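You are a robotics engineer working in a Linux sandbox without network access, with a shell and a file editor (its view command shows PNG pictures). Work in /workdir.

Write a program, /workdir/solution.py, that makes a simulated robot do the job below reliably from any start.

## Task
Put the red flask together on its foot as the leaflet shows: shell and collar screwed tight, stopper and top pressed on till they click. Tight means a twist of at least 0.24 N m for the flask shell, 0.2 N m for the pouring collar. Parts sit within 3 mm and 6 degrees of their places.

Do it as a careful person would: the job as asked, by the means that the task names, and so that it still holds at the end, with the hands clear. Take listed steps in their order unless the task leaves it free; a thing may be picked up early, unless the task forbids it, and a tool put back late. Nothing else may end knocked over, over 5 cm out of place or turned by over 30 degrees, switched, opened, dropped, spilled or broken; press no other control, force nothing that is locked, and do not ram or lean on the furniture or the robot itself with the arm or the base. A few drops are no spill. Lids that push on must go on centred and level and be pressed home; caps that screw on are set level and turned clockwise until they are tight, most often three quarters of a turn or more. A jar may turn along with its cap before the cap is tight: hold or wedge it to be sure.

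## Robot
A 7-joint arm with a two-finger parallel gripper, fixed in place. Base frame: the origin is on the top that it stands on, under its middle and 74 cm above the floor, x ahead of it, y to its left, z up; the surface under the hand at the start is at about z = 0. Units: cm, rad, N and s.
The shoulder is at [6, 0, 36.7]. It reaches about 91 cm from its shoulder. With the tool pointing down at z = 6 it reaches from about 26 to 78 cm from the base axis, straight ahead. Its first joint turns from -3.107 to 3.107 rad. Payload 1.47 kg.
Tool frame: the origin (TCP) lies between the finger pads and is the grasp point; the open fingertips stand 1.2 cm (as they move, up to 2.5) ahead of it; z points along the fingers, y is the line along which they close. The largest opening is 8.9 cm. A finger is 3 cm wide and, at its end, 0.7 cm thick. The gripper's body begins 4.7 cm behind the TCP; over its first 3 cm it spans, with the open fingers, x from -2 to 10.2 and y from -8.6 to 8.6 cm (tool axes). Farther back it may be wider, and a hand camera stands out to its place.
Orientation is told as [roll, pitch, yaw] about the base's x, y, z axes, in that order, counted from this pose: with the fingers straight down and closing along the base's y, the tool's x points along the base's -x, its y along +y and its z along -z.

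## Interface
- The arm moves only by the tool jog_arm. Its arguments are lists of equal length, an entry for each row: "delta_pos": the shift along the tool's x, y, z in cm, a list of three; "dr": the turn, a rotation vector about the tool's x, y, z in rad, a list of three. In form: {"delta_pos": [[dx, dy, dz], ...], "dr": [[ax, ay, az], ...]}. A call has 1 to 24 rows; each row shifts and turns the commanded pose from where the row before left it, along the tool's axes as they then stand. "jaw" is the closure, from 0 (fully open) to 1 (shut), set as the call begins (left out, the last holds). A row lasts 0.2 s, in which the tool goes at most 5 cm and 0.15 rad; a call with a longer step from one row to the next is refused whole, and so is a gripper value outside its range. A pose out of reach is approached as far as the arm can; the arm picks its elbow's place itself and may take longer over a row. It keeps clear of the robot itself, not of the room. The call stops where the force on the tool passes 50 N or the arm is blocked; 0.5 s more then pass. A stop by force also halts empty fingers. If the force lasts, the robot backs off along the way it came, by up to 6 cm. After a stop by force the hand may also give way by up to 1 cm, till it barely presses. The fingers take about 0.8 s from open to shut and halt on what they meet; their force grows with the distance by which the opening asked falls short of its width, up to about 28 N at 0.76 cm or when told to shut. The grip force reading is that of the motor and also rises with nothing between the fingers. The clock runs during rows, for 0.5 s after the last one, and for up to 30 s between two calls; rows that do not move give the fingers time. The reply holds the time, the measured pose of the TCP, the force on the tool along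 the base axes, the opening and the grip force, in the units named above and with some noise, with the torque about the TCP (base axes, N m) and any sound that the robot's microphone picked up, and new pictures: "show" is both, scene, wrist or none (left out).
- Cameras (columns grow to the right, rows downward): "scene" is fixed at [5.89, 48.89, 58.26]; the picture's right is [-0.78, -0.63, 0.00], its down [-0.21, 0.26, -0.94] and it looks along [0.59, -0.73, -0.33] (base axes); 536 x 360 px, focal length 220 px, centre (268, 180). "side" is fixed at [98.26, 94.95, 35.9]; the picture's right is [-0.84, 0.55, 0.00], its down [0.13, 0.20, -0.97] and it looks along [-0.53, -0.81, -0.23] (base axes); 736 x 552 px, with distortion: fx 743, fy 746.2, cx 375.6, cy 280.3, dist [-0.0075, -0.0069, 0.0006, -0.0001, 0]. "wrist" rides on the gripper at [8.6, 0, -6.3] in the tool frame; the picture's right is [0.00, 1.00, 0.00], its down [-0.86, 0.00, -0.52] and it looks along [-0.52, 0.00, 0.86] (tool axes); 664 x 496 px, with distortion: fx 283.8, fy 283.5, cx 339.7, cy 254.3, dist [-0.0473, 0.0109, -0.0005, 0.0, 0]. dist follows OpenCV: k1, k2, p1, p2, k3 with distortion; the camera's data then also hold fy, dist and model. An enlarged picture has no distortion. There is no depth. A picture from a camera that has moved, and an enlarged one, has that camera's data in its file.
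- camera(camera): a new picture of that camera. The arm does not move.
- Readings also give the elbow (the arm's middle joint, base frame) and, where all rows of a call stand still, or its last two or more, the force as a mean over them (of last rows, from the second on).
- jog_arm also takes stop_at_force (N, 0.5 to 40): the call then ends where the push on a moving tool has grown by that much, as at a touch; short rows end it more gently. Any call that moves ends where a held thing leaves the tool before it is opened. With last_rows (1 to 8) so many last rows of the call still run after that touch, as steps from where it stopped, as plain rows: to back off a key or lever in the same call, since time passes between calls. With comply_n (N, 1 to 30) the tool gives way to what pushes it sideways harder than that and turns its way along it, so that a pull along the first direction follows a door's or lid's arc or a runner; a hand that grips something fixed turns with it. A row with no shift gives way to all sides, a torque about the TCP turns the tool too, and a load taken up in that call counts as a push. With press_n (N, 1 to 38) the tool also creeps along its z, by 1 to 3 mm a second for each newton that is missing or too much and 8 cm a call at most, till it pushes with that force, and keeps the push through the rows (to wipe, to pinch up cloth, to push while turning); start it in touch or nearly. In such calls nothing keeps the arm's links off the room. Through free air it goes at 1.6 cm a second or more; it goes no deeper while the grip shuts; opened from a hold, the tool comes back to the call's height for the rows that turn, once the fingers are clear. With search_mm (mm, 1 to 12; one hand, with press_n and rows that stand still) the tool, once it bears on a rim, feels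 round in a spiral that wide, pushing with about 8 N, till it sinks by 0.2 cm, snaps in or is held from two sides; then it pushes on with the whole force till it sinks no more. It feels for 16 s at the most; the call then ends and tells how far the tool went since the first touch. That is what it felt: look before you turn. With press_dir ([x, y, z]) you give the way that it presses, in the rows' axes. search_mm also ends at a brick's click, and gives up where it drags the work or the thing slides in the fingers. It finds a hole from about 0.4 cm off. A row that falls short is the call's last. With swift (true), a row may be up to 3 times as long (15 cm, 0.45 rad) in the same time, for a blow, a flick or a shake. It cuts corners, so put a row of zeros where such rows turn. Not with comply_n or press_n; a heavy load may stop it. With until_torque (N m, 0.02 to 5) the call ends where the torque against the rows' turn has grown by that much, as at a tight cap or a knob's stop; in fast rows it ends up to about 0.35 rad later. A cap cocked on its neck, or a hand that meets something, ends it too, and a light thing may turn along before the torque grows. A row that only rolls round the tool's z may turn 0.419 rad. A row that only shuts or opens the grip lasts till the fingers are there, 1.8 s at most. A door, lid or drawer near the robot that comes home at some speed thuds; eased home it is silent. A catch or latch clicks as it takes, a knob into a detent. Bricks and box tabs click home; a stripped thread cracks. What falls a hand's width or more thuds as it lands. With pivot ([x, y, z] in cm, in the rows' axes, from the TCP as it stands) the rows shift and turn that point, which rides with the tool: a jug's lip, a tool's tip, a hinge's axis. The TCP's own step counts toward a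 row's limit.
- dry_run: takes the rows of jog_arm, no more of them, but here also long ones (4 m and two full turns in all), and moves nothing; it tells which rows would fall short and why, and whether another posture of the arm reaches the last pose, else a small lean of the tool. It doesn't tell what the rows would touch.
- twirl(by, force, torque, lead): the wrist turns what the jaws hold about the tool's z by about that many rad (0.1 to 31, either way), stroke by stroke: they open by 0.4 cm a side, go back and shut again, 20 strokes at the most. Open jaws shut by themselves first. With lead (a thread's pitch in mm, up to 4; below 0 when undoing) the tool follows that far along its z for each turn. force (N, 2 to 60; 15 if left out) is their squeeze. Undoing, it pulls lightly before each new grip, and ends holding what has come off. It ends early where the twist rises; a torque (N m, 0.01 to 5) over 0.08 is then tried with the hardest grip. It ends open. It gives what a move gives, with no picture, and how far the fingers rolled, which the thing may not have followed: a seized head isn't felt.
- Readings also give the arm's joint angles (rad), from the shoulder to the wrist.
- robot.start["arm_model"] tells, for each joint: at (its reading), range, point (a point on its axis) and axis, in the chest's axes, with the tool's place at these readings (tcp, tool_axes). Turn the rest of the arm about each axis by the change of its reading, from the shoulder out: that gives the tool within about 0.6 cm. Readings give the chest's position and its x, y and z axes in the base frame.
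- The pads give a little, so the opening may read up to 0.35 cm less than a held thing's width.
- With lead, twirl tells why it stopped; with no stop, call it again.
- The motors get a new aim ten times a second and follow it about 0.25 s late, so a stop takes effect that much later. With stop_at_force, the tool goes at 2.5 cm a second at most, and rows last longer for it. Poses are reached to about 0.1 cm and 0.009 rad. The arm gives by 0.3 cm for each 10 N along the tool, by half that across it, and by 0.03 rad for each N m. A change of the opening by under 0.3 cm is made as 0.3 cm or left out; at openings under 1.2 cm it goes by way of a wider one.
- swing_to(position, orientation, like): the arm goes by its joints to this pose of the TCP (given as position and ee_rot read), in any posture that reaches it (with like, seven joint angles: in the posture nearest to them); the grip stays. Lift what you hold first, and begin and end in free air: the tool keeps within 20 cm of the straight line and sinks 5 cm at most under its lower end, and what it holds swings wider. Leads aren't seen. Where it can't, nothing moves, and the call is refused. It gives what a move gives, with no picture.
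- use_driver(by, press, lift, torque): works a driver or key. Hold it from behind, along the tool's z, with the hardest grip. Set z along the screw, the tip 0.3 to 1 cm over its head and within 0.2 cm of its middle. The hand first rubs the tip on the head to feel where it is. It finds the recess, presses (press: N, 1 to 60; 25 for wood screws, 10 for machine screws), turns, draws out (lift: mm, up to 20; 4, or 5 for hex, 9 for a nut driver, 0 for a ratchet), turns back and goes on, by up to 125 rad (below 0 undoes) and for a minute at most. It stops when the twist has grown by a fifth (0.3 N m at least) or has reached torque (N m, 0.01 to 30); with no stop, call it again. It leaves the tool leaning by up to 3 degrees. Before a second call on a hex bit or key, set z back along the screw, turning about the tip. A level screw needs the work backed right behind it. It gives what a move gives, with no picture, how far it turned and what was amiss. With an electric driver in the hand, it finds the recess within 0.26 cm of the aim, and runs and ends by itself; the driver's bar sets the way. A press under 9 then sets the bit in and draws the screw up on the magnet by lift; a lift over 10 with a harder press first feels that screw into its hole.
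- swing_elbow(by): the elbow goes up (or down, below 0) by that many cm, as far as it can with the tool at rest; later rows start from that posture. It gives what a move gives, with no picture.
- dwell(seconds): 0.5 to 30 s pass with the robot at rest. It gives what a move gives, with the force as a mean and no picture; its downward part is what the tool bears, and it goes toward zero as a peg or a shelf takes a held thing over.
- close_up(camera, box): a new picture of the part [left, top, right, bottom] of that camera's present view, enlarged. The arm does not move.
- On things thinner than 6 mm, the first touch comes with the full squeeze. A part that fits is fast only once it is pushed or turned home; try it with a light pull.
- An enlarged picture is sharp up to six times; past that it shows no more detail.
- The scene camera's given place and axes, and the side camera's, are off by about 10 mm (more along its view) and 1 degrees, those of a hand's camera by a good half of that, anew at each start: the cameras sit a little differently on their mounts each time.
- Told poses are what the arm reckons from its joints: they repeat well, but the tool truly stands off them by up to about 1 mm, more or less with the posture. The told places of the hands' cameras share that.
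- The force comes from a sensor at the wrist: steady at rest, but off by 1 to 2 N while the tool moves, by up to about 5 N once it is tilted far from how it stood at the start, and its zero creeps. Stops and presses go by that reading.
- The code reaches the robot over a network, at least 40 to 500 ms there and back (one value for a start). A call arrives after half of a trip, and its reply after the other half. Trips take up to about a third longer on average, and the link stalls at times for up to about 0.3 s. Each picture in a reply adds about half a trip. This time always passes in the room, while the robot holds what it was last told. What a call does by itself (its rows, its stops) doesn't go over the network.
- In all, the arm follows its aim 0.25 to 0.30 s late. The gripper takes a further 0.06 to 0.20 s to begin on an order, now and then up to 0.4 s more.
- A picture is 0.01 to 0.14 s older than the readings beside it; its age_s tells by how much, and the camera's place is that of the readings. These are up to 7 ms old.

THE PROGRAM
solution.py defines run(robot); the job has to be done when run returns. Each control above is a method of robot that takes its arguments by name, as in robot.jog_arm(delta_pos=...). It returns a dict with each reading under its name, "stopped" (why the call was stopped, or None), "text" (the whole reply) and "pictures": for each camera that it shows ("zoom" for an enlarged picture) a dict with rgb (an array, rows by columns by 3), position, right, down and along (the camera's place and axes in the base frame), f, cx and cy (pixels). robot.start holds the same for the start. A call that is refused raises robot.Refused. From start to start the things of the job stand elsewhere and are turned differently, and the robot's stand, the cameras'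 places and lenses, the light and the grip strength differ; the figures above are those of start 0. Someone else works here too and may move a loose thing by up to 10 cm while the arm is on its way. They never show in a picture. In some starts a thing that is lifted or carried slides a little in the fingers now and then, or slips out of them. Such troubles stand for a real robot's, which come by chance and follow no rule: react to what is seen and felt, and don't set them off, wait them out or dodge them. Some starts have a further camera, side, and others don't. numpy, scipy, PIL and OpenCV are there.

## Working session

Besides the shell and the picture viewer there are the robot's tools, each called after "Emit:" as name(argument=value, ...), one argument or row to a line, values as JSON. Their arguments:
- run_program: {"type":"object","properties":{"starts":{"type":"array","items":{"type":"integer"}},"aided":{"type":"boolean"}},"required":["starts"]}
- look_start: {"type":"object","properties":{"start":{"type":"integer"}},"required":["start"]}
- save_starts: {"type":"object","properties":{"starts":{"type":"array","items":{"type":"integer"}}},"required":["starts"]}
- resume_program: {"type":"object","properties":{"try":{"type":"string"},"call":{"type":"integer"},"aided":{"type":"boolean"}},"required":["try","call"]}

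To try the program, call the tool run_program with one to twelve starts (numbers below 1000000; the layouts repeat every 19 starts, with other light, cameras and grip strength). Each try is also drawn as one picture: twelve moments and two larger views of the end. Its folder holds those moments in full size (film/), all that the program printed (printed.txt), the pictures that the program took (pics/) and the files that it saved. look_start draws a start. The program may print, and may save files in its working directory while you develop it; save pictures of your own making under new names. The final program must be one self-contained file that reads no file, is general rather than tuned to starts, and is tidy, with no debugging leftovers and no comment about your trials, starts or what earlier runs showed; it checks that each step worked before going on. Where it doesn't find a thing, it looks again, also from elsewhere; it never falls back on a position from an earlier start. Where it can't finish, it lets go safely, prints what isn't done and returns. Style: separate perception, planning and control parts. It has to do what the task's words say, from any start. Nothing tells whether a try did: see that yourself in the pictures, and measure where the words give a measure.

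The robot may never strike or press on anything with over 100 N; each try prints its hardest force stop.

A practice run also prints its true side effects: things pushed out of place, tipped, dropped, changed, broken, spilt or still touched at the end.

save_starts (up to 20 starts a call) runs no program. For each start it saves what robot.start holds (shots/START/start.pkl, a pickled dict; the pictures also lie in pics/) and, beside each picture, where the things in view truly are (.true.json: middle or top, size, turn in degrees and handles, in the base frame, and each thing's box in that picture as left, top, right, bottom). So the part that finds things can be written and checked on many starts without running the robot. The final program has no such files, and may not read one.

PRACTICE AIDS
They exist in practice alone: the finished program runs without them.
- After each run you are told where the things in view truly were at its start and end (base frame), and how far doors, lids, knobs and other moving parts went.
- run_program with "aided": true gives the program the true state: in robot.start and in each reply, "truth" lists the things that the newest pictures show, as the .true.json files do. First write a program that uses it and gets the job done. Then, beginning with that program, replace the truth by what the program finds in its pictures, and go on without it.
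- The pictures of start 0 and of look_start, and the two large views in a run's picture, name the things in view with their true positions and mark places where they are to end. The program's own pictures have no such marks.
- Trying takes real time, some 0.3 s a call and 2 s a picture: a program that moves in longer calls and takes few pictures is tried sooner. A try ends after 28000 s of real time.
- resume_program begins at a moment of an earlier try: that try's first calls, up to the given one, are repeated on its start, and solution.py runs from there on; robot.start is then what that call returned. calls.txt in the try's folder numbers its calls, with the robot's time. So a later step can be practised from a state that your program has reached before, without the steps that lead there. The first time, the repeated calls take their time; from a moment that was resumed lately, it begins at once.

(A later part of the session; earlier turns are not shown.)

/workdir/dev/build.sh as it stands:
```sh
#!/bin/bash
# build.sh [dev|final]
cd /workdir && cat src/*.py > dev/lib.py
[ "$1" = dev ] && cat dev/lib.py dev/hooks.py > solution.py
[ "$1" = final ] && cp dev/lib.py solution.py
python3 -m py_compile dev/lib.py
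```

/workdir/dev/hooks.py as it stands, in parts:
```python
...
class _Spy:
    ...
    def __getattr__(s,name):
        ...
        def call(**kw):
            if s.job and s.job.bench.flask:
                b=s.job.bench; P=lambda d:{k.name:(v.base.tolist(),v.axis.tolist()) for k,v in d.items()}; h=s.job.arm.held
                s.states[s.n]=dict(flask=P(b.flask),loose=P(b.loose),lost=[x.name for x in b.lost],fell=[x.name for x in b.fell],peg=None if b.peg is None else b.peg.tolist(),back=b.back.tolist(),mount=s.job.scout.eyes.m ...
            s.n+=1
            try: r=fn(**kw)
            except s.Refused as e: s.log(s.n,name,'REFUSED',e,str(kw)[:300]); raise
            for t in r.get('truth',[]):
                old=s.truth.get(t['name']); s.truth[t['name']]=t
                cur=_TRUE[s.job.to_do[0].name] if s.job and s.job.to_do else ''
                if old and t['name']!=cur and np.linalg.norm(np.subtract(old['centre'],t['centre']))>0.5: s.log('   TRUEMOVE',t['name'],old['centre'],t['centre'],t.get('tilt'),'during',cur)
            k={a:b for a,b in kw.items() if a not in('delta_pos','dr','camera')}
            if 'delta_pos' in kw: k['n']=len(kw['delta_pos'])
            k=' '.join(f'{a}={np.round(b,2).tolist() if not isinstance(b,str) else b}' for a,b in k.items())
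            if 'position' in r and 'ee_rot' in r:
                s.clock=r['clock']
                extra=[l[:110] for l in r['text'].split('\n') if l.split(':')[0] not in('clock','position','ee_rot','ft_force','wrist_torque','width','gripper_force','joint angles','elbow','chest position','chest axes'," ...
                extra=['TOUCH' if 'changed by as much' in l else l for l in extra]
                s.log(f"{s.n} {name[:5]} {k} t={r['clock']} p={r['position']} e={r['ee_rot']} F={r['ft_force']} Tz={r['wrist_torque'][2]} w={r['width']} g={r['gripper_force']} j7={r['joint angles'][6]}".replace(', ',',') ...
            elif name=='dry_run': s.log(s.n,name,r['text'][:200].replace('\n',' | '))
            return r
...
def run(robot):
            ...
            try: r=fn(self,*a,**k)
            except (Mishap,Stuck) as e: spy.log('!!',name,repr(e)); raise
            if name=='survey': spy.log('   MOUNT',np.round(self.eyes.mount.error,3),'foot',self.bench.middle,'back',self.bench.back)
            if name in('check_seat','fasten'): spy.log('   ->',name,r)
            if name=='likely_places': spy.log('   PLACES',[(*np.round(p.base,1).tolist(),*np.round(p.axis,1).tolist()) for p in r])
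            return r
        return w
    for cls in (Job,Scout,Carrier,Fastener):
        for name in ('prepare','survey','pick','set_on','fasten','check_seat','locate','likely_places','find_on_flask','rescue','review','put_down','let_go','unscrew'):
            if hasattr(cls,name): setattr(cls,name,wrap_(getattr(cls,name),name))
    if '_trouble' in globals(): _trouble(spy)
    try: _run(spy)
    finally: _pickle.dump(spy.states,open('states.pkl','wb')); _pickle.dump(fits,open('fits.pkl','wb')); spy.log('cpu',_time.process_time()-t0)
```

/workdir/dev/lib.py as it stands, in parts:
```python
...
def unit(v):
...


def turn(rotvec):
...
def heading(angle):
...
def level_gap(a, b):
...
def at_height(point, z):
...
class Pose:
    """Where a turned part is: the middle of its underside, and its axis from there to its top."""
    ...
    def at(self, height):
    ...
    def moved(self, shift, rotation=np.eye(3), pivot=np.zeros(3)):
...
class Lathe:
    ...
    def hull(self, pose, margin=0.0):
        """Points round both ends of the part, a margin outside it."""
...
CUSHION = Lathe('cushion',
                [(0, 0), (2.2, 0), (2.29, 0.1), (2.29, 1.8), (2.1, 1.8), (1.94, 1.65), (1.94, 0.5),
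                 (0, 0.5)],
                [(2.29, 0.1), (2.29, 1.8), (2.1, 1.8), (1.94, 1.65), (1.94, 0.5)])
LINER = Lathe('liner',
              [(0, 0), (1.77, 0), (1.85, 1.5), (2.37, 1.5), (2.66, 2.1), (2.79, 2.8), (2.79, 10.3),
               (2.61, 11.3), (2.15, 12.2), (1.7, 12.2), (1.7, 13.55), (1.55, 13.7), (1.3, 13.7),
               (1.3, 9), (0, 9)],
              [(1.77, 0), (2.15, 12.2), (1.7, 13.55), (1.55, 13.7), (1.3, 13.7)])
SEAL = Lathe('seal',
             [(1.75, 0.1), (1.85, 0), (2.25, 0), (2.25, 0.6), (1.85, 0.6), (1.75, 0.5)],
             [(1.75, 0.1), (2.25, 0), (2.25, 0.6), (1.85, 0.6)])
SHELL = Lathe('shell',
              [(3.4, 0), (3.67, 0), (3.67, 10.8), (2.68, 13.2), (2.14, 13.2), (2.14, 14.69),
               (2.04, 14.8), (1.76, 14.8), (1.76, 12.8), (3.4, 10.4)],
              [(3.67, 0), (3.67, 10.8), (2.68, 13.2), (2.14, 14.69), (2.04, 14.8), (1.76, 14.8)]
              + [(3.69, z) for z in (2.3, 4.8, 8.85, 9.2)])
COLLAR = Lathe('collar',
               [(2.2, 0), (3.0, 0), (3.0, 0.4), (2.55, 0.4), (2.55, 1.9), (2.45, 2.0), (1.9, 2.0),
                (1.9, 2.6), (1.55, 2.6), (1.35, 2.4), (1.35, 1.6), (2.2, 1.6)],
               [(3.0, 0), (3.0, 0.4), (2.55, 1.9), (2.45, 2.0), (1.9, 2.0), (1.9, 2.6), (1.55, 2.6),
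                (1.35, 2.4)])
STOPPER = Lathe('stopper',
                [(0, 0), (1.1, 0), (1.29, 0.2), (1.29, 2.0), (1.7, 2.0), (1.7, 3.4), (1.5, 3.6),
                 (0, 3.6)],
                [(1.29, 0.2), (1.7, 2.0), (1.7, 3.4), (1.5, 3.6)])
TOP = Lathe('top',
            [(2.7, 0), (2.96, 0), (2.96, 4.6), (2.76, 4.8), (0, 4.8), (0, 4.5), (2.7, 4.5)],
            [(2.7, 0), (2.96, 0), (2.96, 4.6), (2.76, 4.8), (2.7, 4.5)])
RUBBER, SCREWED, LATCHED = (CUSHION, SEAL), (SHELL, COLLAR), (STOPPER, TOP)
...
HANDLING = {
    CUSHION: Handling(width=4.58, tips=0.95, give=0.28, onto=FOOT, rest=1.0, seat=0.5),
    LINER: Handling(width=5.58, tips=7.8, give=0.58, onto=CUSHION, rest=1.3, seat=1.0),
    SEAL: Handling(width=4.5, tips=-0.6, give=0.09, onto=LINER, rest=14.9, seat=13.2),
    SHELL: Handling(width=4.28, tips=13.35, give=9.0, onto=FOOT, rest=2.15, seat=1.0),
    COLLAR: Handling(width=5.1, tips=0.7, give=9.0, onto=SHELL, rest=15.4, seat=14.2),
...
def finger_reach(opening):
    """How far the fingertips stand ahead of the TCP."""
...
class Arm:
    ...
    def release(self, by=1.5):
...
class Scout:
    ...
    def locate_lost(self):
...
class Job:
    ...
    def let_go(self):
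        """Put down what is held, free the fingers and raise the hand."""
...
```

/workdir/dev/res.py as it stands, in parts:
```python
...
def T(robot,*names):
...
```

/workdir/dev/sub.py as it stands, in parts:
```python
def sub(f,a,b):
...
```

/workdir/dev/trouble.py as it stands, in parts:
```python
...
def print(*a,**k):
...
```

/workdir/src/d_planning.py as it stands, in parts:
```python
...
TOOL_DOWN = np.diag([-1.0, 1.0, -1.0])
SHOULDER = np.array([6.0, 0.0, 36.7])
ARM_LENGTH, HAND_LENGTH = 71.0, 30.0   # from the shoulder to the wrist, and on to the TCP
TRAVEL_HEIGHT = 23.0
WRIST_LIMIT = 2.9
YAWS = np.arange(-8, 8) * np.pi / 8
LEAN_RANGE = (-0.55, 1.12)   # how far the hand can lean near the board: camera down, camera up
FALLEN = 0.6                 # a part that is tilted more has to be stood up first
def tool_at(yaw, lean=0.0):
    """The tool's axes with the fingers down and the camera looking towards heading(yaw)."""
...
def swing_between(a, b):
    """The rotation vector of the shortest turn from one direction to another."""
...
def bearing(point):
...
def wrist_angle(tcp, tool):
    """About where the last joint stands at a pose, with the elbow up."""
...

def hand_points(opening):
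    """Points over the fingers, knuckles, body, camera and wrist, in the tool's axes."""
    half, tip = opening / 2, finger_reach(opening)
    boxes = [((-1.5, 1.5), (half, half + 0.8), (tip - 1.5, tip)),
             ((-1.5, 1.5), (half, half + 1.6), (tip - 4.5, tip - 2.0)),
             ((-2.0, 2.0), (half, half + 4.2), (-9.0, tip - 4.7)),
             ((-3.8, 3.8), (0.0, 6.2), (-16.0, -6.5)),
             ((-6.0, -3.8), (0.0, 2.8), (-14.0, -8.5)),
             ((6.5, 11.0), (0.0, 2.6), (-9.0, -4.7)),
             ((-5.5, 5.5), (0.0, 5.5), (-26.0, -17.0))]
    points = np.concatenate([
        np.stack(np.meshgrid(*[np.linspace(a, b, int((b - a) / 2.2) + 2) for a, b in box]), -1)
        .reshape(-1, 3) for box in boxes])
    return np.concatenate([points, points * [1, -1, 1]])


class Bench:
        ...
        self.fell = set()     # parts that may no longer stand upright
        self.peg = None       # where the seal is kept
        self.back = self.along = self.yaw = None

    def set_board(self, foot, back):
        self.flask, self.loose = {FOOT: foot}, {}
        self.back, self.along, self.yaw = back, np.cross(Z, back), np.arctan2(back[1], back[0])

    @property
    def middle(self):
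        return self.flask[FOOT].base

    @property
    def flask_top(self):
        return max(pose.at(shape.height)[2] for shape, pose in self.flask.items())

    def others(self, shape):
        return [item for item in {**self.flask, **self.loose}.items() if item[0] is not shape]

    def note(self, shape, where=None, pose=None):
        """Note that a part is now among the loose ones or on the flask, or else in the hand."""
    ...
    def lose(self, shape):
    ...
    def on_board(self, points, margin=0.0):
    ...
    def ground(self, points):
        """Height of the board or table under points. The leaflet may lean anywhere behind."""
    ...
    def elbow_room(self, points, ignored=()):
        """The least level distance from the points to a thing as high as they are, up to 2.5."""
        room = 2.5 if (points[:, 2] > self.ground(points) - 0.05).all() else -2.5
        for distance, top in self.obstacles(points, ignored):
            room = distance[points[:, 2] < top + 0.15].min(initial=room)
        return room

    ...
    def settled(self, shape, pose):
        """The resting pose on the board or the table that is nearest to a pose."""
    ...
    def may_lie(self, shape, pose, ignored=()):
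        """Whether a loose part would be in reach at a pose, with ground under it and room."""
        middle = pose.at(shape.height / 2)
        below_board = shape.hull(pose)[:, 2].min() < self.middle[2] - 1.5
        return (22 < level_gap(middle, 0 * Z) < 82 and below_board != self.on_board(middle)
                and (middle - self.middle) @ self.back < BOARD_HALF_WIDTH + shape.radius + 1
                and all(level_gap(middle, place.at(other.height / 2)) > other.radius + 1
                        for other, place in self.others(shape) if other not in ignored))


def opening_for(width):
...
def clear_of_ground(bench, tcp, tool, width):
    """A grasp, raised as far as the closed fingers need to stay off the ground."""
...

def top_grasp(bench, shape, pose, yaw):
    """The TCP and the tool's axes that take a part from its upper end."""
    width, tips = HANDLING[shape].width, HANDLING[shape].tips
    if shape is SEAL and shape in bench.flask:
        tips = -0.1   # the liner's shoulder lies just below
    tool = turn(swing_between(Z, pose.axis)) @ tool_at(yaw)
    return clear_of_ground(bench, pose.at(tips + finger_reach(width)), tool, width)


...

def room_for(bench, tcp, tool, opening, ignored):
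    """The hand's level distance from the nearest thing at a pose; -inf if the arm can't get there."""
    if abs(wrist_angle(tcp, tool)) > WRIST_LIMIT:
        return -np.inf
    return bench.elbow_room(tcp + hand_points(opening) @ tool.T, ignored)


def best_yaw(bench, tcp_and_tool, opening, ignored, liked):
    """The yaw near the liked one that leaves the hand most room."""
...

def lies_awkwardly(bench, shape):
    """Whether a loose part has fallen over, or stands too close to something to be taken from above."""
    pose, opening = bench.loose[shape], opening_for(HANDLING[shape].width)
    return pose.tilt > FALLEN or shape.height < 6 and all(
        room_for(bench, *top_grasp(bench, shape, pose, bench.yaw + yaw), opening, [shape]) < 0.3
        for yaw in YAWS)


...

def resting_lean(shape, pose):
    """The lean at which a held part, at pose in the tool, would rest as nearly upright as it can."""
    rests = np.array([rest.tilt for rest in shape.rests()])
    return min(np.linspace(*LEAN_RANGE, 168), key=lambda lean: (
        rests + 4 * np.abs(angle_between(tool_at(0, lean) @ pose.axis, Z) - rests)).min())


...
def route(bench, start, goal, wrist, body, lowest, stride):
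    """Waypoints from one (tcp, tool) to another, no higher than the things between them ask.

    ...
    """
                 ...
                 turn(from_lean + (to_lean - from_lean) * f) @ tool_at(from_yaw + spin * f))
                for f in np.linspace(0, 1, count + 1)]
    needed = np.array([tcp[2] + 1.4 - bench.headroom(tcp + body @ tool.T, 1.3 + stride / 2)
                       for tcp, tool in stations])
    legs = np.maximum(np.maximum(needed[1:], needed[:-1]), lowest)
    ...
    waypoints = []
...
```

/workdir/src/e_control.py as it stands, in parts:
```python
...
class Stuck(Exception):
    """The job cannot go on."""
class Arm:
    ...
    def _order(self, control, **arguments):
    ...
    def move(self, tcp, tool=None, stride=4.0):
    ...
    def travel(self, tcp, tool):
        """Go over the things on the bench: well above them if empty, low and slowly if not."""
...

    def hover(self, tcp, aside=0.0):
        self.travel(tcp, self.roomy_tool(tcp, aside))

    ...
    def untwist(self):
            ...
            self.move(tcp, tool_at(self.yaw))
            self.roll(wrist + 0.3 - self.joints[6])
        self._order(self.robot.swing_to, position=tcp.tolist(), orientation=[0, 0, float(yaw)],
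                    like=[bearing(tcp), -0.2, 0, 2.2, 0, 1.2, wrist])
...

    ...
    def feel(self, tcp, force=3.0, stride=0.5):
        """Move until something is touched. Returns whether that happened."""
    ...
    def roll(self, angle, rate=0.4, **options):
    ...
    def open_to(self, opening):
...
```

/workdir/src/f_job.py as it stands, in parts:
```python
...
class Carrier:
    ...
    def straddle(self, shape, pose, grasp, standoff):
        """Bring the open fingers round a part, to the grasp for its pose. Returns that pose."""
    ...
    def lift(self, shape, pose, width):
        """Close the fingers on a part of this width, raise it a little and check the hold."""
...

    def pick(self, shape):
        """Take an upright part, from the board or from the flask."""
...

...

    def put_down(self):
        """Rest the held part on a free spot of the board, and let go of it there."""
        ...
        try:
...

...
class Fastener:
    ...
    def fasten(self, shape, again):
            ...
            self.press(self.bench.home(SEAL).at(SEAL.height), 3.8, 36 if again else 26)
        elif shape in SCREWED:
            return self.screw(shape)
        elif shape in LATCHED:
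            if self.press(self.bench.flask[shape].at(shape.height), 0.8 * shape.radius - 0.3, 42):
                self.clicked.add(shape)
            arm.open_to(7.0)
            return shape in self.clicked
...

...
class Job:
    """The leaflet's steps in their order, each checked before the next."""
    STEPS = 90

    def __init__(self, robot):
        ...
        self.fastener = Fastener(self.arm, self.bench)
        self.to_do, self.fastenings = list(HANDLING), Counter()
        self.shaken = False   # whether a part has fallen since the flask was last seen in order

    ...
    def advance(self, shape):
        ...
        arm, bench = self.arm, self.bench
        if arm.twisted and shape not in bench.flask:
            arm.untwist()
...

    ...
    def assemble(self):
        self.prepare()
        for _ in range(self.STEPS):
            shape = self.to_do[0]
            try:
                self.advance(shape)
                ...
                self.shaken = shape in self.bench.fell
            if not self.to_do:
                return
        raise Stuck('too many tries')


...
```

View /tmp/t.png

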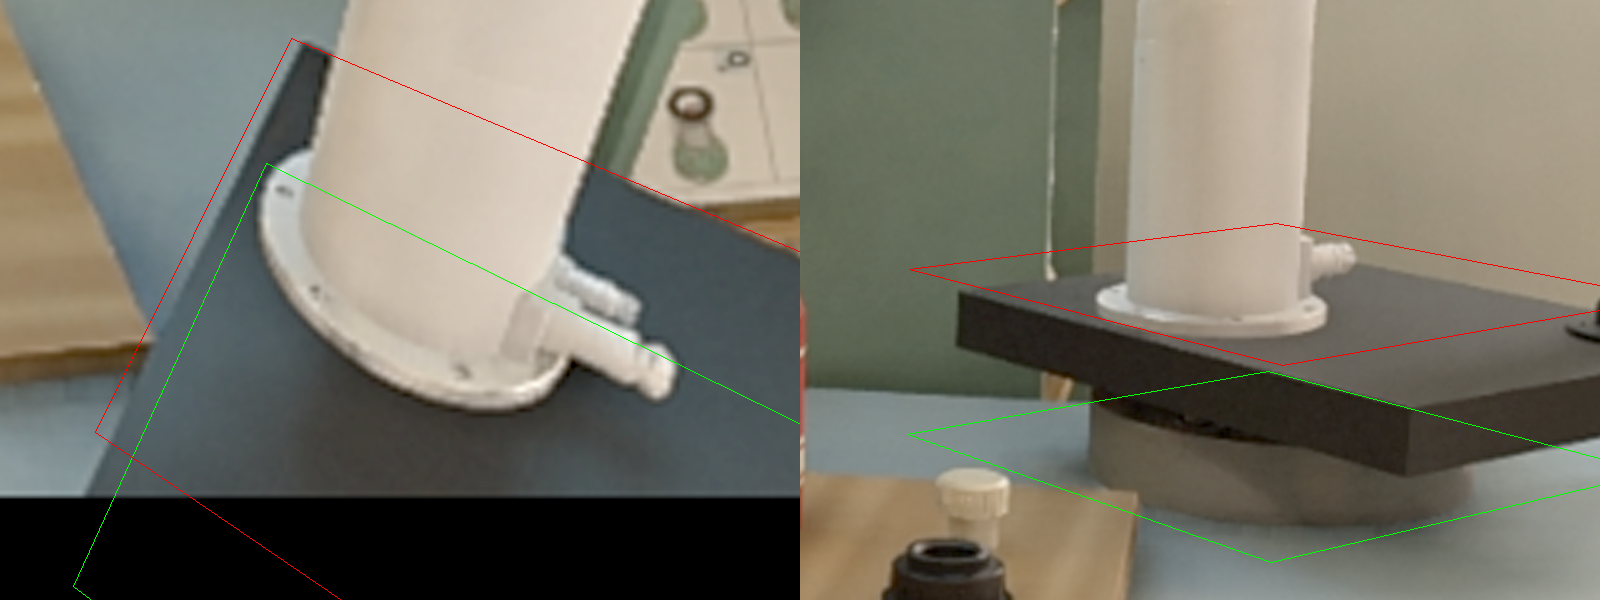

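```bash
cd /workdir && grep -l REFUSED runs/*/log.txt | head; grep -h REFUSED runs/*/log.txt | cut -c1-250 | head; grep -h " swing" runs/03[0-7]*/log.txt | wc -l; cp -r src /tmp/src_before_reach; python3 - <<'E'
import sys; sys.path.insert(0,'dev')
from sub import sub
f='d_planning.py'
sub(f,'''ARM_LENGTH, HAND_LENGTH = 71.0, 30.0   # from the shoulder to the wrist, and on to the TCP
''','''ARM_FOLDED, ARM_STRETCHED = 11.7, 64.5   # the least and the most from the shoulder to the wrist
HAND_LENGTH, HAND_OFFSET = 24.7, 7.6     # from the wrist to the TCP: along the tool, and across it
COLUMN_RADIUS = 7.0                      # of the arm's first link
PLATE_FRONT, PLATE_TOP = 14.0, 11.0      # of the plate that carries the arm
''')
sub(f,'''def hand_points(opening):''','''def overreach(tcp, tool, margin=0.0):
    """How far the wrist gets too far out (above 0) or in (below 0) as the hand comes down to a pose."""
    outward, along = heading(bearing(tcp)), tool[:, 2]
    wrist = tcp - HAND_LENGTH * along - HAND_OFFSET * unit(outward - (outward @ along) * along) - SHOULDER
    rise = max(-wrist[2], wrist[2] + max(TRAVEL_HEIGHT - tcp[2], 0))
    span = np.hypot(*wrist[:2])
    return span - np.clip(span, ARM_FOLDED + margin, np.sqrt(ARM_STRETCHED ** 2 - rise ** 2) - margin)


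def within_easy_reach(tcp):
    """The place nearest to a wanted one to which the upright hand gets with ease."""
    return tcp - overreach(tcp, TOOL_DOWN, 3.0) * heading(bearing(tcp))


def hand_points(opening):''')
sub(f,'''        room = 2.5 if (points[:, 2] > self.ground(points) - 0.05).all() else -2.5
''','''        room = 2.5 if (points[:, 2] > self.ground(points) - 0.05).all() else -2.5
        room = np.where(points[:, 2] < PLATE_TOP, points[:, 0] - PLATE_FRONT,
                        np.hypot(*(points - SHOULDER).T[:2]) - COLUMN_RADIUS).min(initial=room)
''')
sub(f,'''        return (22 < level_gap(middle, 0 * Z) < 82 and below_board != self.on_board(middle)''',
'''        return (middle[0] > PLATE_FRONT and level_gap(middle, SHOULDER) < 85
                and below_board != self.on_board(middle)''')
sub(f,'''def top_grasp(bench, shape, pose, yaw):''','''def top_grasp(bench, shape, pose, yaw, lean=0.0):''')
sub(f,'''    tool = turn(swing_between(Z, pose.axis)) @ tool_at(yaw)
    return clear_of_ground(bench, pose.at(tips + finger_reach(width)), tool, width)
''','''    if shape in SCREWED:
        tips += 0.8 * abs(np.sin(lean))   # the fingers' lower corners stand over a flange
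    tool = turn(swing_between(Z, pose.axis)) @ tool_at(yaw, lean)
    tcp = pose.at(tips) - tool @ [-0.7 * np.sign(lean), 0, finger_reach(width)]
    return clear_of_ground(bench, tcp, tool, width)
''')
sub(f,'''def room_for(bench, tcp, tool, opening, ignored):''','''def grip_for(shape, pose):
    """The grasp for a part that lies so, the width that the fingers meet, and the approach's length."""
    if pose.tilt > FALLEN:
        return girth_grasp, 2 * shape.radius, shape.radius + 3.5
    return top_grasp, HANDLING[shape].width, shape.height - HANDLING[shape].tips + 2.2


def room_for(bench, tcp, tool, opening, ignored):''')
sub(f,'''    if abs(wrist_angle(tcp, tool)) > WRIST_LIMIT:
        return -np.inf
    return bench.elbow_room(tcp + hand_points(opening) @ tool.T, ignored)''','''    if abs(wrist_angle(tcp, tool)) > WRIST_LIMIT:
        return -np.inf
    return bench.elbow_room(tcp + hand_points(opening) @ tool.T, ignored)''')
s=open('src/'+f).read()
a=s.index('def lies_awkwardly'); b=s.index('def resting_lean')
s=s[:a]+'''def room_from_above(bench, shape, pose):
    """The most room that the hand can have when it takes a part from above."""
    opening = opening_for(HANDLING[shape].width)
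    return max(room_for(bench, *top_grasp(bench, shape, pose, bench.yaw + yaw), opening, [shape])
               for yaw in YAWS)


def lies_awkwardly(bench, shape):
    """Whether a loose part has fallen over, or is too near, too far or too hemmed in for a plain pick."""
    pose = bench.loose[shape]
    return (pose.tilt > FALLEN or overreach(*top_grasp(bench, shape, pose, bench.yaw)) != 0
            or shape.height < 6 and room_from_above(bench, shape, pose) < 0.3)


def ease(bench, places, tool, opening, shape):
    """How easily the hand stands at these places by a part: with room, and well in reach."""
    return (min(0.8, *(room_for(bench, tcp, tool, opening, [shape]) for tcp in places))
            - 0.2 * max(abs(overreach(tcp, tool, 3.0)) for tcp in places))


def rescue_angles(bench, shape):
    """The yaw and lean of the grasp for a part that lies awkwardly.

    Room and reach come first. Then a fallen part is taken with the camera low over its
    upper end, from where the hand can turn it farthest.
    """
    pose = bench.loose[shape]
    grasp, width, standoff = grip_for(shape, pose)
    on_side = pose.tilt > FALLEN and pose.axis[2] > -0.9
    liked_yaw = np.arctan2(-pose.axis[1], -pose.axis[0]) if on_side else bench.yaw
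    liked_lean = LEAN_RANGE[0] if pose.tilt > FALLEN else 0.0

    def merit(angles):
        tcp, tool = grasp(bench, shape, pose, *angles)
        return (ease(bench, (tcp, tcp - standoff * tool[:, 2]), tool, opening_for(width), shape)
                - 0.4 * abs(angles[1] - liked_lean) - 0.1 * abs(angles[0] - liked_yaw))

    return max(((liked_yaw + yaw, lean) for yaw in ((0, np.pi) if on_side else YAWS)
                for lean in np.arange(-4, 5) / 4 * LEAN_RANGE[0]), key=merit)


def hooking(bench):
    """The TCP, the tool's axes and the stroke by which a fingertip's corner draws the seal clear."""
    pose, options = bench.loose[SEAL], []
    for yaw in bench.yaw + YAWS:
        for lean in (-0.5, 0.5):
            tool = tool_at(yaw, lean)
            tcp = pose.at(0.1) - tool @ [-1.5 * np.sign(lean), 0, finger_reach(0)]
            stroke = -6 * unit(at_height(tool[:, 2], 0))
            goal = bench.settled(SEAL, pose.moved(stroke))
            merit = (ease(bench, (tcp + Z, tcp + stroke), tool, 0.0, SEAL)
                     + 0.2 * min(room_from_above(bench, SEAL, goal), bench.elbow_room(SEAL.hull(goal), [SEAL]))
                     - 0.1 * abs(overreach(goal.at(2), TOOL_DOWN, 3.0)) - 0.2 * bench.on_board(goal.base, -3) * -1)
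            options.append((merit, tcp, tool, stroke))
    return max(options, key=lambda option: option[0])[1:]


'''+s[b:]
s=s.replace("- 0.2 * bench.on_board(goal.base, -3) * -1)","+ 0.2 * bench.on_board(goal.base, -3))")
open('src/'+f,'w').write(s)

f='e_control.py'
sub(f,'''    def hover(self, tcp, aside=0.0):
''','''    def hover(self, place, aside=0.0):
        tcp = within_easy_reach(place)
''')
sub(f,'''    @property
    def twisted(self):
        """Whether the elbow has swung aside, where joints come near their limits."""
        return max(abs(self.joints[2]), abs(self.joints[4])) > 0.9
''','''    @property
    def swerve(self):
        """How far the elbow has swung aside, which brings joints near their limits."""
        return max(abs(self.joints[2]), abs(self.joints[4]))
''')
sub(f,'''            self.roll(wrist + 0.3 - self.joints[6])
''','''            if self.swerve < 0.4:
                return
            self.roll(wrist + 0.3 - self.joints[6])
''')
f='f_job.py'
sub(f,'if arm.twisted and shape','if arm.swerve > 0.9 and shape')
s=open('src/'+f).read()
a=s.index('    def pick(self, shape):'); b=s.index('    def put_down(self):')
s=s[:a]+'''    def take(self, shape, pose, yaw, lean=0.0):
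        grasp, width, standoff = grip_for(shape, pose)
        self.arm.open_to(opening_for(width))
        pose = self.straddle(shape, pose, lambda seen: grasp(self.bench, shape, seen, yaw, lean), standoff)
        self.lift(shape, pose, width)

    def pick(self, shape):
        """Take an upright part, from the board or from the flask."""
        bench = self.bench
        pose, opening = {**bench.loose, **bench.flask}[shape], opening_for(HANDLING[shape].width)
        yaw = best_yaw(bench, lambda a: top_grasp(bench, shape, pose, a), opening, [shape], bench.yaw)
        if shape is SEAL and shape in bench.flask:   # squeezed across its slope, it would clamp the neck
            yaw = min(np.arctan2(pose.axis[1], pose.axis[0]) + np.array([-0.5, 0.5]) * np.pi,
                      key=lambda a: abs(wrist_angle(pose.base, tool_at(a))))
        self.take(shape, pose, yaw)

    def rescue(self, shape):
        """Bring a part that lies awkwardly to a free spot, and more upright if it fell."""
        pose = self.bench.loose[shape]
        if shape is SEAL and pose.tilt <= FALLEN:
            self.draw_seal_clear()
        else:
            self.take(shape, pose, *rescue_angles(self.bench, shape))
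            self.put_down()

    def draw_seal_clear(self):
        """Slide the seal over the ground by a fingertip in its hole: leaning fingers can't lift it."""
        arm, bench = self.arm, self.bench
        tcp, tool, stroke = hooking(bench)
        arm.open_to(0)
        arm.travel(tcp + 2 * Z, tool)
        arm.feel(tcp - 1.5 * Z, force=2, stride=0.25)
        arm.rise(0.2)
        arm.feel(arm.aim_tcp + stroke, force=6)
        arm.move(arm.aim_tcp - 0.1 * stroke + 2 * Z, stride=1.0)
        bench.fell.add(SEAL)
        bench.lose(SEAL)

'''+s[b:]
s=s.replace('''    STEPS = 90
''','''    STEPS_FOR_A_PART = 36
''')
s=s.replace('''        self.to_do, self.fastenings = list(HANDLING), Counter()''','''        self.to_do, self.steps, self.fastenings = list(HANDLING), Counter(), Counter()''')
s=s.replace('''        for _ in range(self.STEPS):
            shape = self.to_do[0]
            try:''','''        while self.to_do:
            shape = self.to_do[0]
            self.steps[shape] += 1
            if self.steps[shape] > self.STEPS_FOR_A_PART:
                raise Stuck('too many tries')
            try:''')
s=s.replace('''            if not self.to_do:
                return
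        raise Stuck('too many tries')
''','')
open('src/'+f,'w').write(s)
E
sed -i "s/'let_go','unscrew')/'let_go','unscrew','draw_seal_clear')/" dev/hooks.py; dev/build.sh; tail -32 src/f_job.py; grep -n "ARM_LENGTH\|twisted" src/*
```

```text
56
            if arm.held:
                self.bench.fell.add(arm.held[0])
                if arm.feels_part():
                    self.carrier.put_down()
        with suppress(Mishap):
            arm.release()
            arm.move(at_height(arm.aim_tcp, max(arm.aim_tcp[2] + 4, TRAVEL_HEIGHT)), stride=2.0)

    def assemble(self):
        self.prepare()
        while self.to_do:
            shape = self.to_do[0]
            self.steps[shape] += 1
            if self.steps[shape] > self.STEPS_FOR_A_PART:
                raise Stuck('too many tries')
            try:
                self.advance(shape)
            except Mishap as mishap:
                print(f'The {shape.name}: {mishap}; looking again.')
                self.let_go()
                self.bench.lose(shape)
                self.shaken = shape in self.bench.fell


def run(robot):
    job = Job(robot)
    try:
        job.assemble()
        print('The flask is assembled.')
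    except Stuck as reason:
        print(f'Not done: {", ".join(shape.name for shape in job.to_do)} ({reason}).')
    job.let_go()
```

```bash
cd /workdir && cat > /tmp/exp3.py <<'E'
def experiment(job,robot):
    arm=job.arm; b=job.bench; c=job.carrier
    for shape,xy in PLAN:
        home=b.loose[shape]; target=Pose(np.array([*xy,b.middle[2]]))
        b.loose[shape]=target; print(shape.name,xy,'awkward',lies_awkwardly(b,shape)); yaw,lean=rescue_angles(b,shape); b.loose[shape]=home
        print('  angles',round(yaw,2),round(lean,2))
        try:
            y0=best_yaw(b,lambda a:top_grasp(b,shape,home,a,lean),opening_for(HANDLING[shape].width),[shape],yaw)
            c.take(shape,home,y0,lean)
            tool=tool_at(yaw,lean); tcp=target.base-tool@arm.held[1].base
            arm.travel(tcp+2*Z,tool); arm.feel(tcp-Z,force=2.5,stride=0.25); arm.release(); T(robot,shape.name); job.let_go(); b.lose(shape)
            job.scout.locate_lost(); print('  found',np.round(b.loose[shape].base,1),lies_awkwardly(b,shape))
            c.rescue(shape); T(robot,shape.name); job.let_go(); print('  swerve',arm.swerve)
        except Mishap as m:
            print('  MISHAP',m); job.let_go(); b.lose(shape); job.scout.locate_lost()
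PLAN=[(STOPPER,(19,-2)),(COLLAR,(22,0)),(SHELL,(23,-4)),(LINER,(24,-3)),(TOP,(21,-2)),(CUSHION,(21,-2))]
E
grep -n "== pick cushion" runs/037_start5/log.txt | head -1; python3 dev/res.py 037_start5 $(grep "== pick cushion" runs/037_start5/log.txt | head -1 | grep -o "[0-9]*") /tmp/exp3.py; grep "== pick cushion" runs/037_start5/log.txt | head -1
```

```text
63:== pick cushion (call 37)
== pick cushion (call 37)
```

Emit:
resume_program(
  try="037_start5",
  call=37,
  aided=true,
)

```text
start 5: the program ran to its end; ended at 657 s after 293 calls; force stops 0; side effects: pressed on leaflet shelves with the arm or base; picture: runs/046_start5/film.png
truly, at the start (base frame, cm): rubber cushion middle [54.0, 25.2, 3.3], turned -135.0 degrees; glass liner middle [44.4, -1.3, 9.3], turned -135.0 degrees; neck seal middle [60.7, 31.3, 3.7], turned -135.0 degrees; flask shell middle [36.6, -9.1, 9.8], turned -135.0 degrees; pouring collar middle [35.6, 7.6, 3.7], turned -135.0 degrees; flask stopper middle [29.2, 1.2, 4.2], turned -135.0 degrees; flask top middle [63.9, 21.0, 4.8], turned -135.0 degrees
truly, at the end (base frame, cm): rubber cushion middle [54.0, 25.2, 3.3], turned -135.0 degrees; glass liner middle [16.1, 13.6, 2.7], turned -57.0 degrees; neck seal middle [60.7, 31.3, 3.7], turned -135.0 degrees; flask shell middle [47.1, 22.3, 9.8], turned -135.0 degrees; pouring collar middle [34.1, 9.7, 3.7], turned 157.0 degrees; flask stopper middle [28.5, -3.6, 4.2], turned -178.0 degrees; flask top middle [63.9, 21.0, 4.8], turned -135.0 degrees; flask foot middle [49.0, 11.8, 3.5], turned -135.0 degrees; flask board middle [49.0, 11.8, 1.8], turned -135.0 degrees
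stopper (19, -2) awkward True
  angles -2.75 -0.41
    flask stopper [19.0, -1.9, 4.2] [2.4, 6.0] 0 -179.0
  found [18.9 -1.9  2.4] True
  MISHAP it is no longer where it was
collar (22, 0) awkward True
  angles -0.79 0.41
    pouring collar [22.1, 0.0, 3.7] [2.4, 5.0] 0 -23.0
  found [22.  -0.1  2.4] True
    pouring collar [34.1, 9.7, 3.7] [2.4, 5.0] 0 157.0
  swerve 0.986
shell (23, -4) awkward True
  angles -0.79 0.28
  MISHAP the arm did not get there (stopped in row 8: the arm was blocked (forearm on something outside); the commanded pose is now the measured one)
liner (24, -3) awkward True
  angles -0.79 0.28
    glass liner [23.8, -3.0, 12.8] [5.9, 19.7] 1 -135.0
STUCK the liner was not found
```

```bash
cd /workdir && d=runs/046_start5; grep -v "GLANCE" $d/log.txt | awk '/== rescue stopper/{f=1} f{print; n++} n>32{exit}' | cut -c1-210; echo ...; grep -n "blocked" $d/log.txt | cut -c1-260; ls $d/fit* | head -30
```

```text
== rescue stopper (call 28)
29 jog_a jaw=0.39 n=1 t=102.0 p=[47.59,13.16,32.34] e=[0.0,-0.003,-0.785] F=[-0.3,-0.1,-0.2] Tz=0.0 w=5.39 g=0.2 j7=-2.026
30 jog_a n=21 t=106.9 p=[20.56,-1.21,22.92] e=[0.004,-0.414,-2.753] F=[-0.1,0.0,-0.4] Tz=0.01 w=5.39 g=0.1 j7=-0.213
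   TRUEMOVE flask stopper [19.0, -1.9, 4.2] [24.5, -2.8, 4.2] 0 during rubber cushion
32 jog_a n=4 t=108.7 p=[20.58,-1.17,10.45] e=[0.004,-0.418,-2.751] F=[-0.3,0.1,-0.1] Tz=0.02 w=5.39 g=0.1 j7=-0.131
   TRUEMOVE flask stopper [24.5, -2.8, 4.2] [26.4, -3.0, 4.2] 0 during rubber cushion
   FIT@33 stopper 0.11 ev -56 base [18.68, -2.71, 2.47] axis [0.0, 0.0, 1.0] moved [-0.46, 0.63, 0.18] err [-7.72, 0.29, 0.07] tilt 0
!! rescue Mishap('it is no longer where it was')
== let_go (call 33)
34 jog_a jaw=0.23 n=1 t=110.0 p=[20.62,-1.16,10.43] e=[0.004,-0.416,-2.751] F=[-0.3,0.1,-0.1] Tz=0.02 w=6.89 g=0.1 j7=-0.131
35 jog_a n=7 t=112.0 p=[20.61,-1.16,23.03] e=[0.003,-0.412,-2.751] F=[0.0,-0.1,0.1] Tz=0.0 w=6.89 g=0.1 j7=-0.218
== locate stopper (call 35)
36 jog_a jaw=0.0 n=1 t=113.2 p=[20.59,-1.16,23.0] e=[0.002,-0.413,-2.751] F=[-0.4,0.0,-0.2] Tz=0.02 w=8.89 g=0.1 j7=-0.218
37 jog_a n=21 t=118.0 p=[37.65,3.21,32.39] e=[0.001,-0.004,-0.782] F=[-0.4,0.1,-0.5] Tz=-0.01 w=8.89 g=0.1 j7=-2.03
39 jog_a n=8 t=120.7 p=[57.49,23.07,32.33] e=[0.0,-0.004,-0.784] F=[-0.2,-0.2,-0.4] Tz=0.0 w=8.89 g=0.1 j7=-2.026
41 jog_a n=4 t=122.4 p=[47.56,13.1,32.37] e=[0.002,-0.004,-0.784] F=[-0.3,-0.1,-0.4] Tz=0.0 w=8.89 g=0.1 j7=-2.004
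== likely_places stopper    (call 42)
   PLACES [(26.1, -3.2, 2.4, 0.0, 0.0, 1.0)]
   FIT@43 stopper 0.66 ev 48 base [26.3, -3.09, 2.44] axis [0.0, 0.0, 1.0] moved [-0.06, 0.23, -0.01] err [-0.1, -0.09, 0.04] tilt 0
44 jog_a jaw=0.2 n=1 t=125.4 p=[47.58,13.13,32.36] e=[0.0,-0.004,-0.784] F=[-0.3,0.0,-0.3] Tz=0.0 w=7.07 g=0.1 j7=-2.004
45 jog_a n=21 t=130.2 p=[33.62,6.89,22.91] e=[-0.004,0.414,-2.751] F=[-0.6,-0.5,-0.3] Tz=0.02 w=7.07 g=0.0 j7=-0.021
47 jog_a n=4 t=133.3 p=[33.7,6.8,9.5] e=[-0.002,0.414,-2.749] F=[-0.6,-0.3,-0.3] Tz=0.01 w=7.07 g=0.0 j7=1.325
   FIT@48 collar 0.69 ev 144 base [35.58, 7.46, 2.38] axis [0.0, 0.0, 1.0] moved [0.03, 0.18, 0.11] err [-0.02, -0.14, -0.02] tilt 0
49 jog_a n=1 t=134.6 p=[33.82,6.72,9.51] e=[0.0,0.412,-2.749] F=[-0.5,0.0,-0.2] Tz=-0.01 w=7.07 g=0.1 j7=1.316
50 jog_a stop_at_force=4 n=9 t=137.0 p=[35.36,7.37,5.69] e=[0.0,0.41,-2.749] F=[-0.6,-0.1,-0.2] Tz=0.0 w=7.07 g=0.1 j7=1.354
   FIT@51 collar 0.68 ev 138 base [35.58, 7.46, 2.37] axis [0.0, 0.0, 1.0] moved [-0.0, 0.0, 0.01] err [-0.02, -0.14, -0.03] tilt 0
52 jog_a jaw=1.0 n=1 t=139.2 p=[35.34,7.37,5.69] e=[0.0,0.412,-2.749] F=[-0.5,-0.1,-0.2] Tz=0.0 w=5.08 g=27.5 j7=1.354
   TRUEMOVE pouring collar [35.6, 7.5, 3.7] [35.6, 7.5, 5.5] 0 during rubber cushion
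53 jog_a n=7 t=141.2 p=[35.31,7.36,7.47] e=[0.0,0.412,-2.747] F=[-0.7,-0.2,-0.4] Tz=-0.01 w=5.08 g=27.4 j7=1.34
   FIT@54 collar 0.64 ev 104 base [35.58, 7.4, 4.13] axis [0.003, 0.003, 1.0] moved [0.0, 0.06, 0.02] err [-0.02, -0.09, -0.07] tilt 0
   TRUEMOVE pouring collar [35.6, 7.5, 5.5] [26.1, 2.0, 8.4] 9 during rubber cushion
56 jog_a n=24 t=147.5 p=[26.14,2.06,10.43] e=[-0.043,0.267,-1.386] F=[-0.5,0.1,-0.3] Tz=-0.02 w=5.08 g=27.0 j7=-1.29
   TRUEMOVE pouring collar [26.1, 2.0, 8.4] [22.0, -0.1, 5.6] 0 during rubber cushion
...
135:107 jog_a n=12 t=229.1 p=[29.44,-6.35,23.67] e=[-0.002,0.272,-0.784] F=[-0.5,0.1,-1.2] Tz=-0.01 w=4.27 g=27.6 j7=-1.737 the forearm leant on something, up to 50 N hardest press of base, trunk or arm so far: 48 N stops so far: 1 stopped in row 8: the arm wa
287:239 jog_a n=9 t=527.8 p=[20.22,4.03,23.19] e=[-0.003,-0.007,-0.919] F=[-0.3,1.1,-0.1] Tz=0.01 w=8.89 g=0.0 j7=-1.154 the forearm leant on something, up to 191 N hardest press of base, trunk or arm so far: 190 N stops so far: 2 stopped in row 6: the arm was
338:286 jog_a n=7 t=653.8 p=[24.83,0.65,23.0] e=[0.008,0.003,-0.789] F=[-0.5,0.9,-0.6] Tz=0.01 w=8.89 g=0.0 j7=-1.459 the forearm leant on something, up to 22 N hardest press of base, trunk or arm so far: 190 N stops so far: 3 stopped in row 7: the arm was blo
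340:288 jog_a n=5 t=655.2 p=[25.54,-0.46,22.97] e=[0.005,0.0,-0.788] F=[-0.3,0.9,-0.5] Tz=0.02 w=8.89 g=0.1 j7=-1.497 the forearm leant on something, up to 28 N hardest press of base, trunk or arm so far: 190 N stops so far: 4 stopped in row 2: the arm was blo
342:290 jog_a n=2 t=656.6 p=[25.76,-1.33,22.96] e=[0.002,-0.002,-0.791] F=[-0.5,0.9,-0.5] Tz=0.02 w=8.89 g=0.1 j7=-1.525 the forearm leant on something, up to 38 N hardest press of base, trunk or arm so far: 190 N stops so far: 5 stopped in row 2: the arm was 
runs/046_start5/fit_033_004.jpg
runs/046_start5/fit_123_018.jpg
runs/046_start5/fit_150_022.jpg
runs/046_start5/fit_152_023.jpg
runs/046_start5/fit_161_024.jpg
runs/046_start5/fit_163_025.jpg
runs/046_start5/fit_165_026.jpg
runs/046_start5/fit_167_027.jpg
runs/046_start5/fit_169_028.jpg
runs/046_start5/fit_170_029.jpg
runs/046_start5/fit_171_030.jpg
runs/046_start5/fit_173_031.jpg
runs/046_start5/fit_175_032.jpg
runs/046_start5/fit_177_033.jpg
runs/046_start5/fit_179_034.jpg
runs/046_start5/fit_181_035.jpg
runs/046_start5/fit_183_036.jpg
runs/046_start5/fit_185_037.jpg
runs/046_start5/fit_187_038.jpg
runs/046_start5/fit_189_039.jpg
runs/046_start5/fit_191_040.jpg
runs/046_start5/fit_193_041.jpg
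runs/046_start5/fit_202_042.jpg
runs/046_start5/fit_204_043.jpg
runs/046_start5/fit_206_044.jpg
runs/046_start5/fit_208_045.jpg
runs/046_start5/fit_210_046.jpg
runs/046_start5/fit_212_047.jpg
runs/046_start5/fit_214_048.jpg
runs/046_start5/fit_216_049.jpg
```

View /workdir/runs/046_start5/film.png

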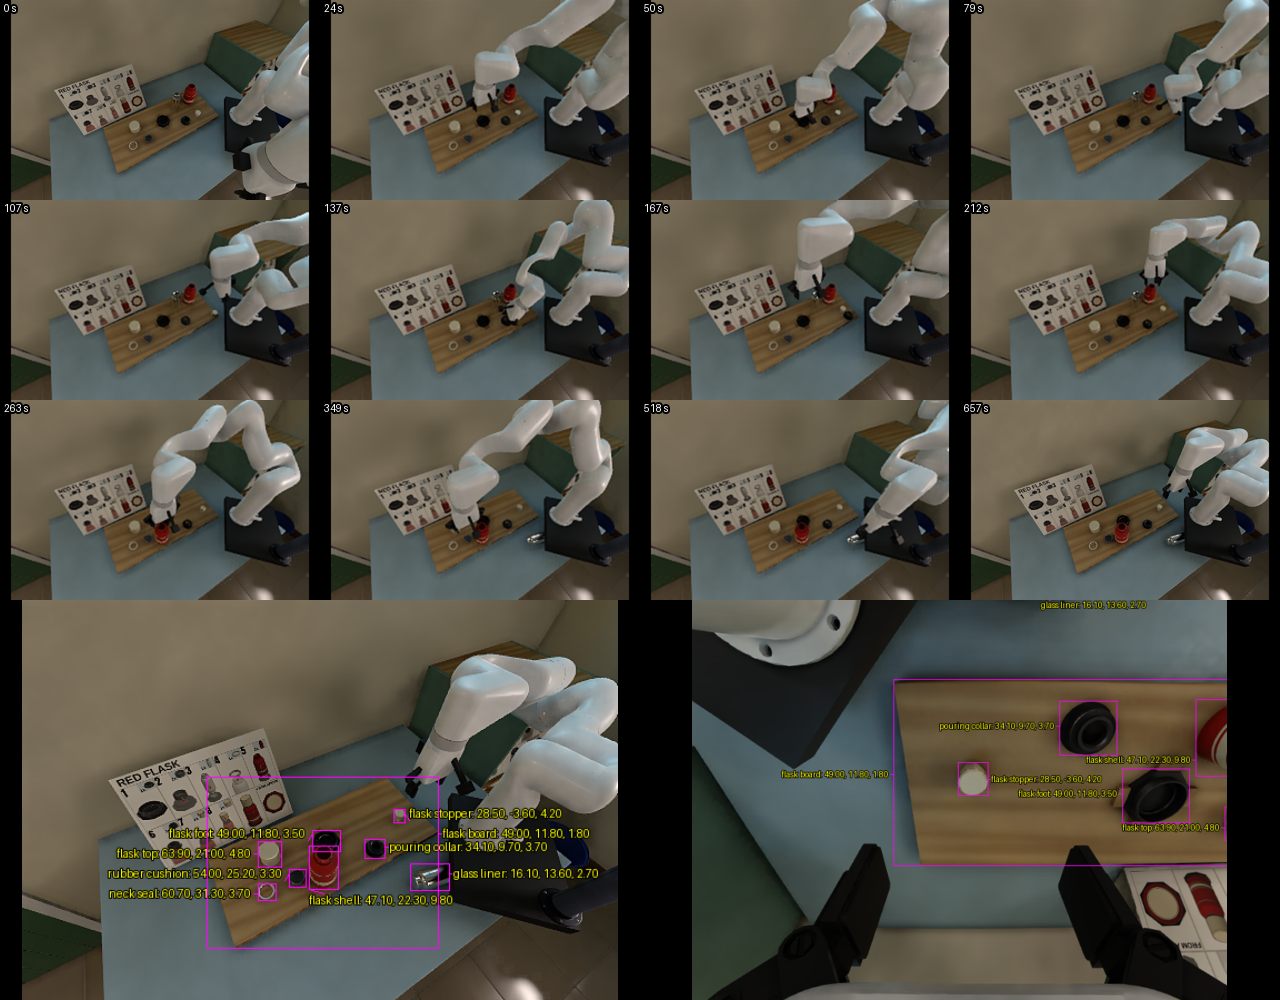

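```bash
cd /workdir && python3 - <<'E'
import sys; sys.path.insert(0,'dev')
from sub import sub
sub('dev/hooks.py',''' j7={r['joint angles'][6]}"''',''' j={np.round(r['joint angles'],1).tolist()} el={np.round(r['elbow']).astype(int).tolist()}"''')
f='d_planning.py'
sub(f,'''def within_easy_reach(tcp):
    """The place nearest to a wanted one to which the upright hand gets with ease."""
    return tcp - overreach(tcp, TOOL_DOWN, 3.0) * heading(bearing(tcp))
''','''def within_reach(tcp, tool, margin):
    """The place nearest to a wanted one that the hand reaches with a margin."""
    return tcp - overreach(tcp, tool, margin) * heading(bearing(tcp))
''')
sub(f,'''                for f in np.linspace(0, 1, count + 1)]
''','''                for f in np.linspace(0, 1, count + 1)]
    stations[1:-1] = [(within_reach(tcp, tool, 1.7), tool) for tcp, tool in stations[1:-1]]
''')
sub('e_control.py','within_easy_reach(place)','within_reach(place, TOOL_DOWN, 3.0)')
E
cat > /tmp/exp3.py <<'E'
def experiment(job,robot):
    arm=job.arm; b=job.bench; c=job.carrier
    def el(tag):
        r=robot.dwell(seconds=0.5); print('  ',tag,np.round(r['joint angles'],1),np.round(r['elbow']))
        if arm.swerve>0.4:
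            r=arm._order(robot.swing_elbow,by=20); print('     ->',np.round(r['joint angles'],1),np.round(r['elbow']),r['stopped'],np.round(arm.tcp-arm.aim_tcp,2))
    for shape,xy in PLAN:
        home=b.loose[shape]; target=Pose(np.array([*xy,b.middle[2]]))
        b.loose[shape]=target; print(shape.name,xy,'awkward',lies_awkwardly(b,shape),np.round(rescue_angles(b,shape),2)); b.loose[shape]=home
        near=np.hypot(*xy)<40; lean=0.41 if near else -0.41; yaw=-0.3 if near else bearing(target.base)-0.4
        if near: yaw=bearing(target.base)-0.5
        try:
            c.take(shape,home,bearing(home.base)-0.5,lean); el('taken')
            tool=tool_at(yaw,lean); tcp=target.base-tool@arm.held[1].base
            arm.travel(tcp+2*Z,tool); arm.feel(tcp-Z,force=2.5,stride=0.25); arm.release(); T(robot,shape.name); job.let_go(); b.lose(shape); el('placed')
        except Mishap as m:
            print('  SETUP MISHAP',m); job.let_go(); b.lose(shape)
        for _ in range(3):
          try:
            job.scout.locate_lost(); print('  found',np.round(b.loose[shape].base,1),lies_awkwardly(b,shape))
            if lies_awkwardly(b,shape):
                c.rescue(shape); T(robot,shape.name); job.let_go(); el('rescued')
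            break
          except Mishap as m:
            print('  MISHAP',m); job.let_go(); b.lose(shape)
PLAN=[(STOPPER,(19,-2)),(COLLAR,(22,0)),(SHELL,(23,-4)),(LINER,(24,-3)),(TOP,(21,-2)),(CUSHION,(21,-2))]
E
python3 dev/res.py 037_start5 37 /tmp/exp3.py
```

```text
(no output)
```

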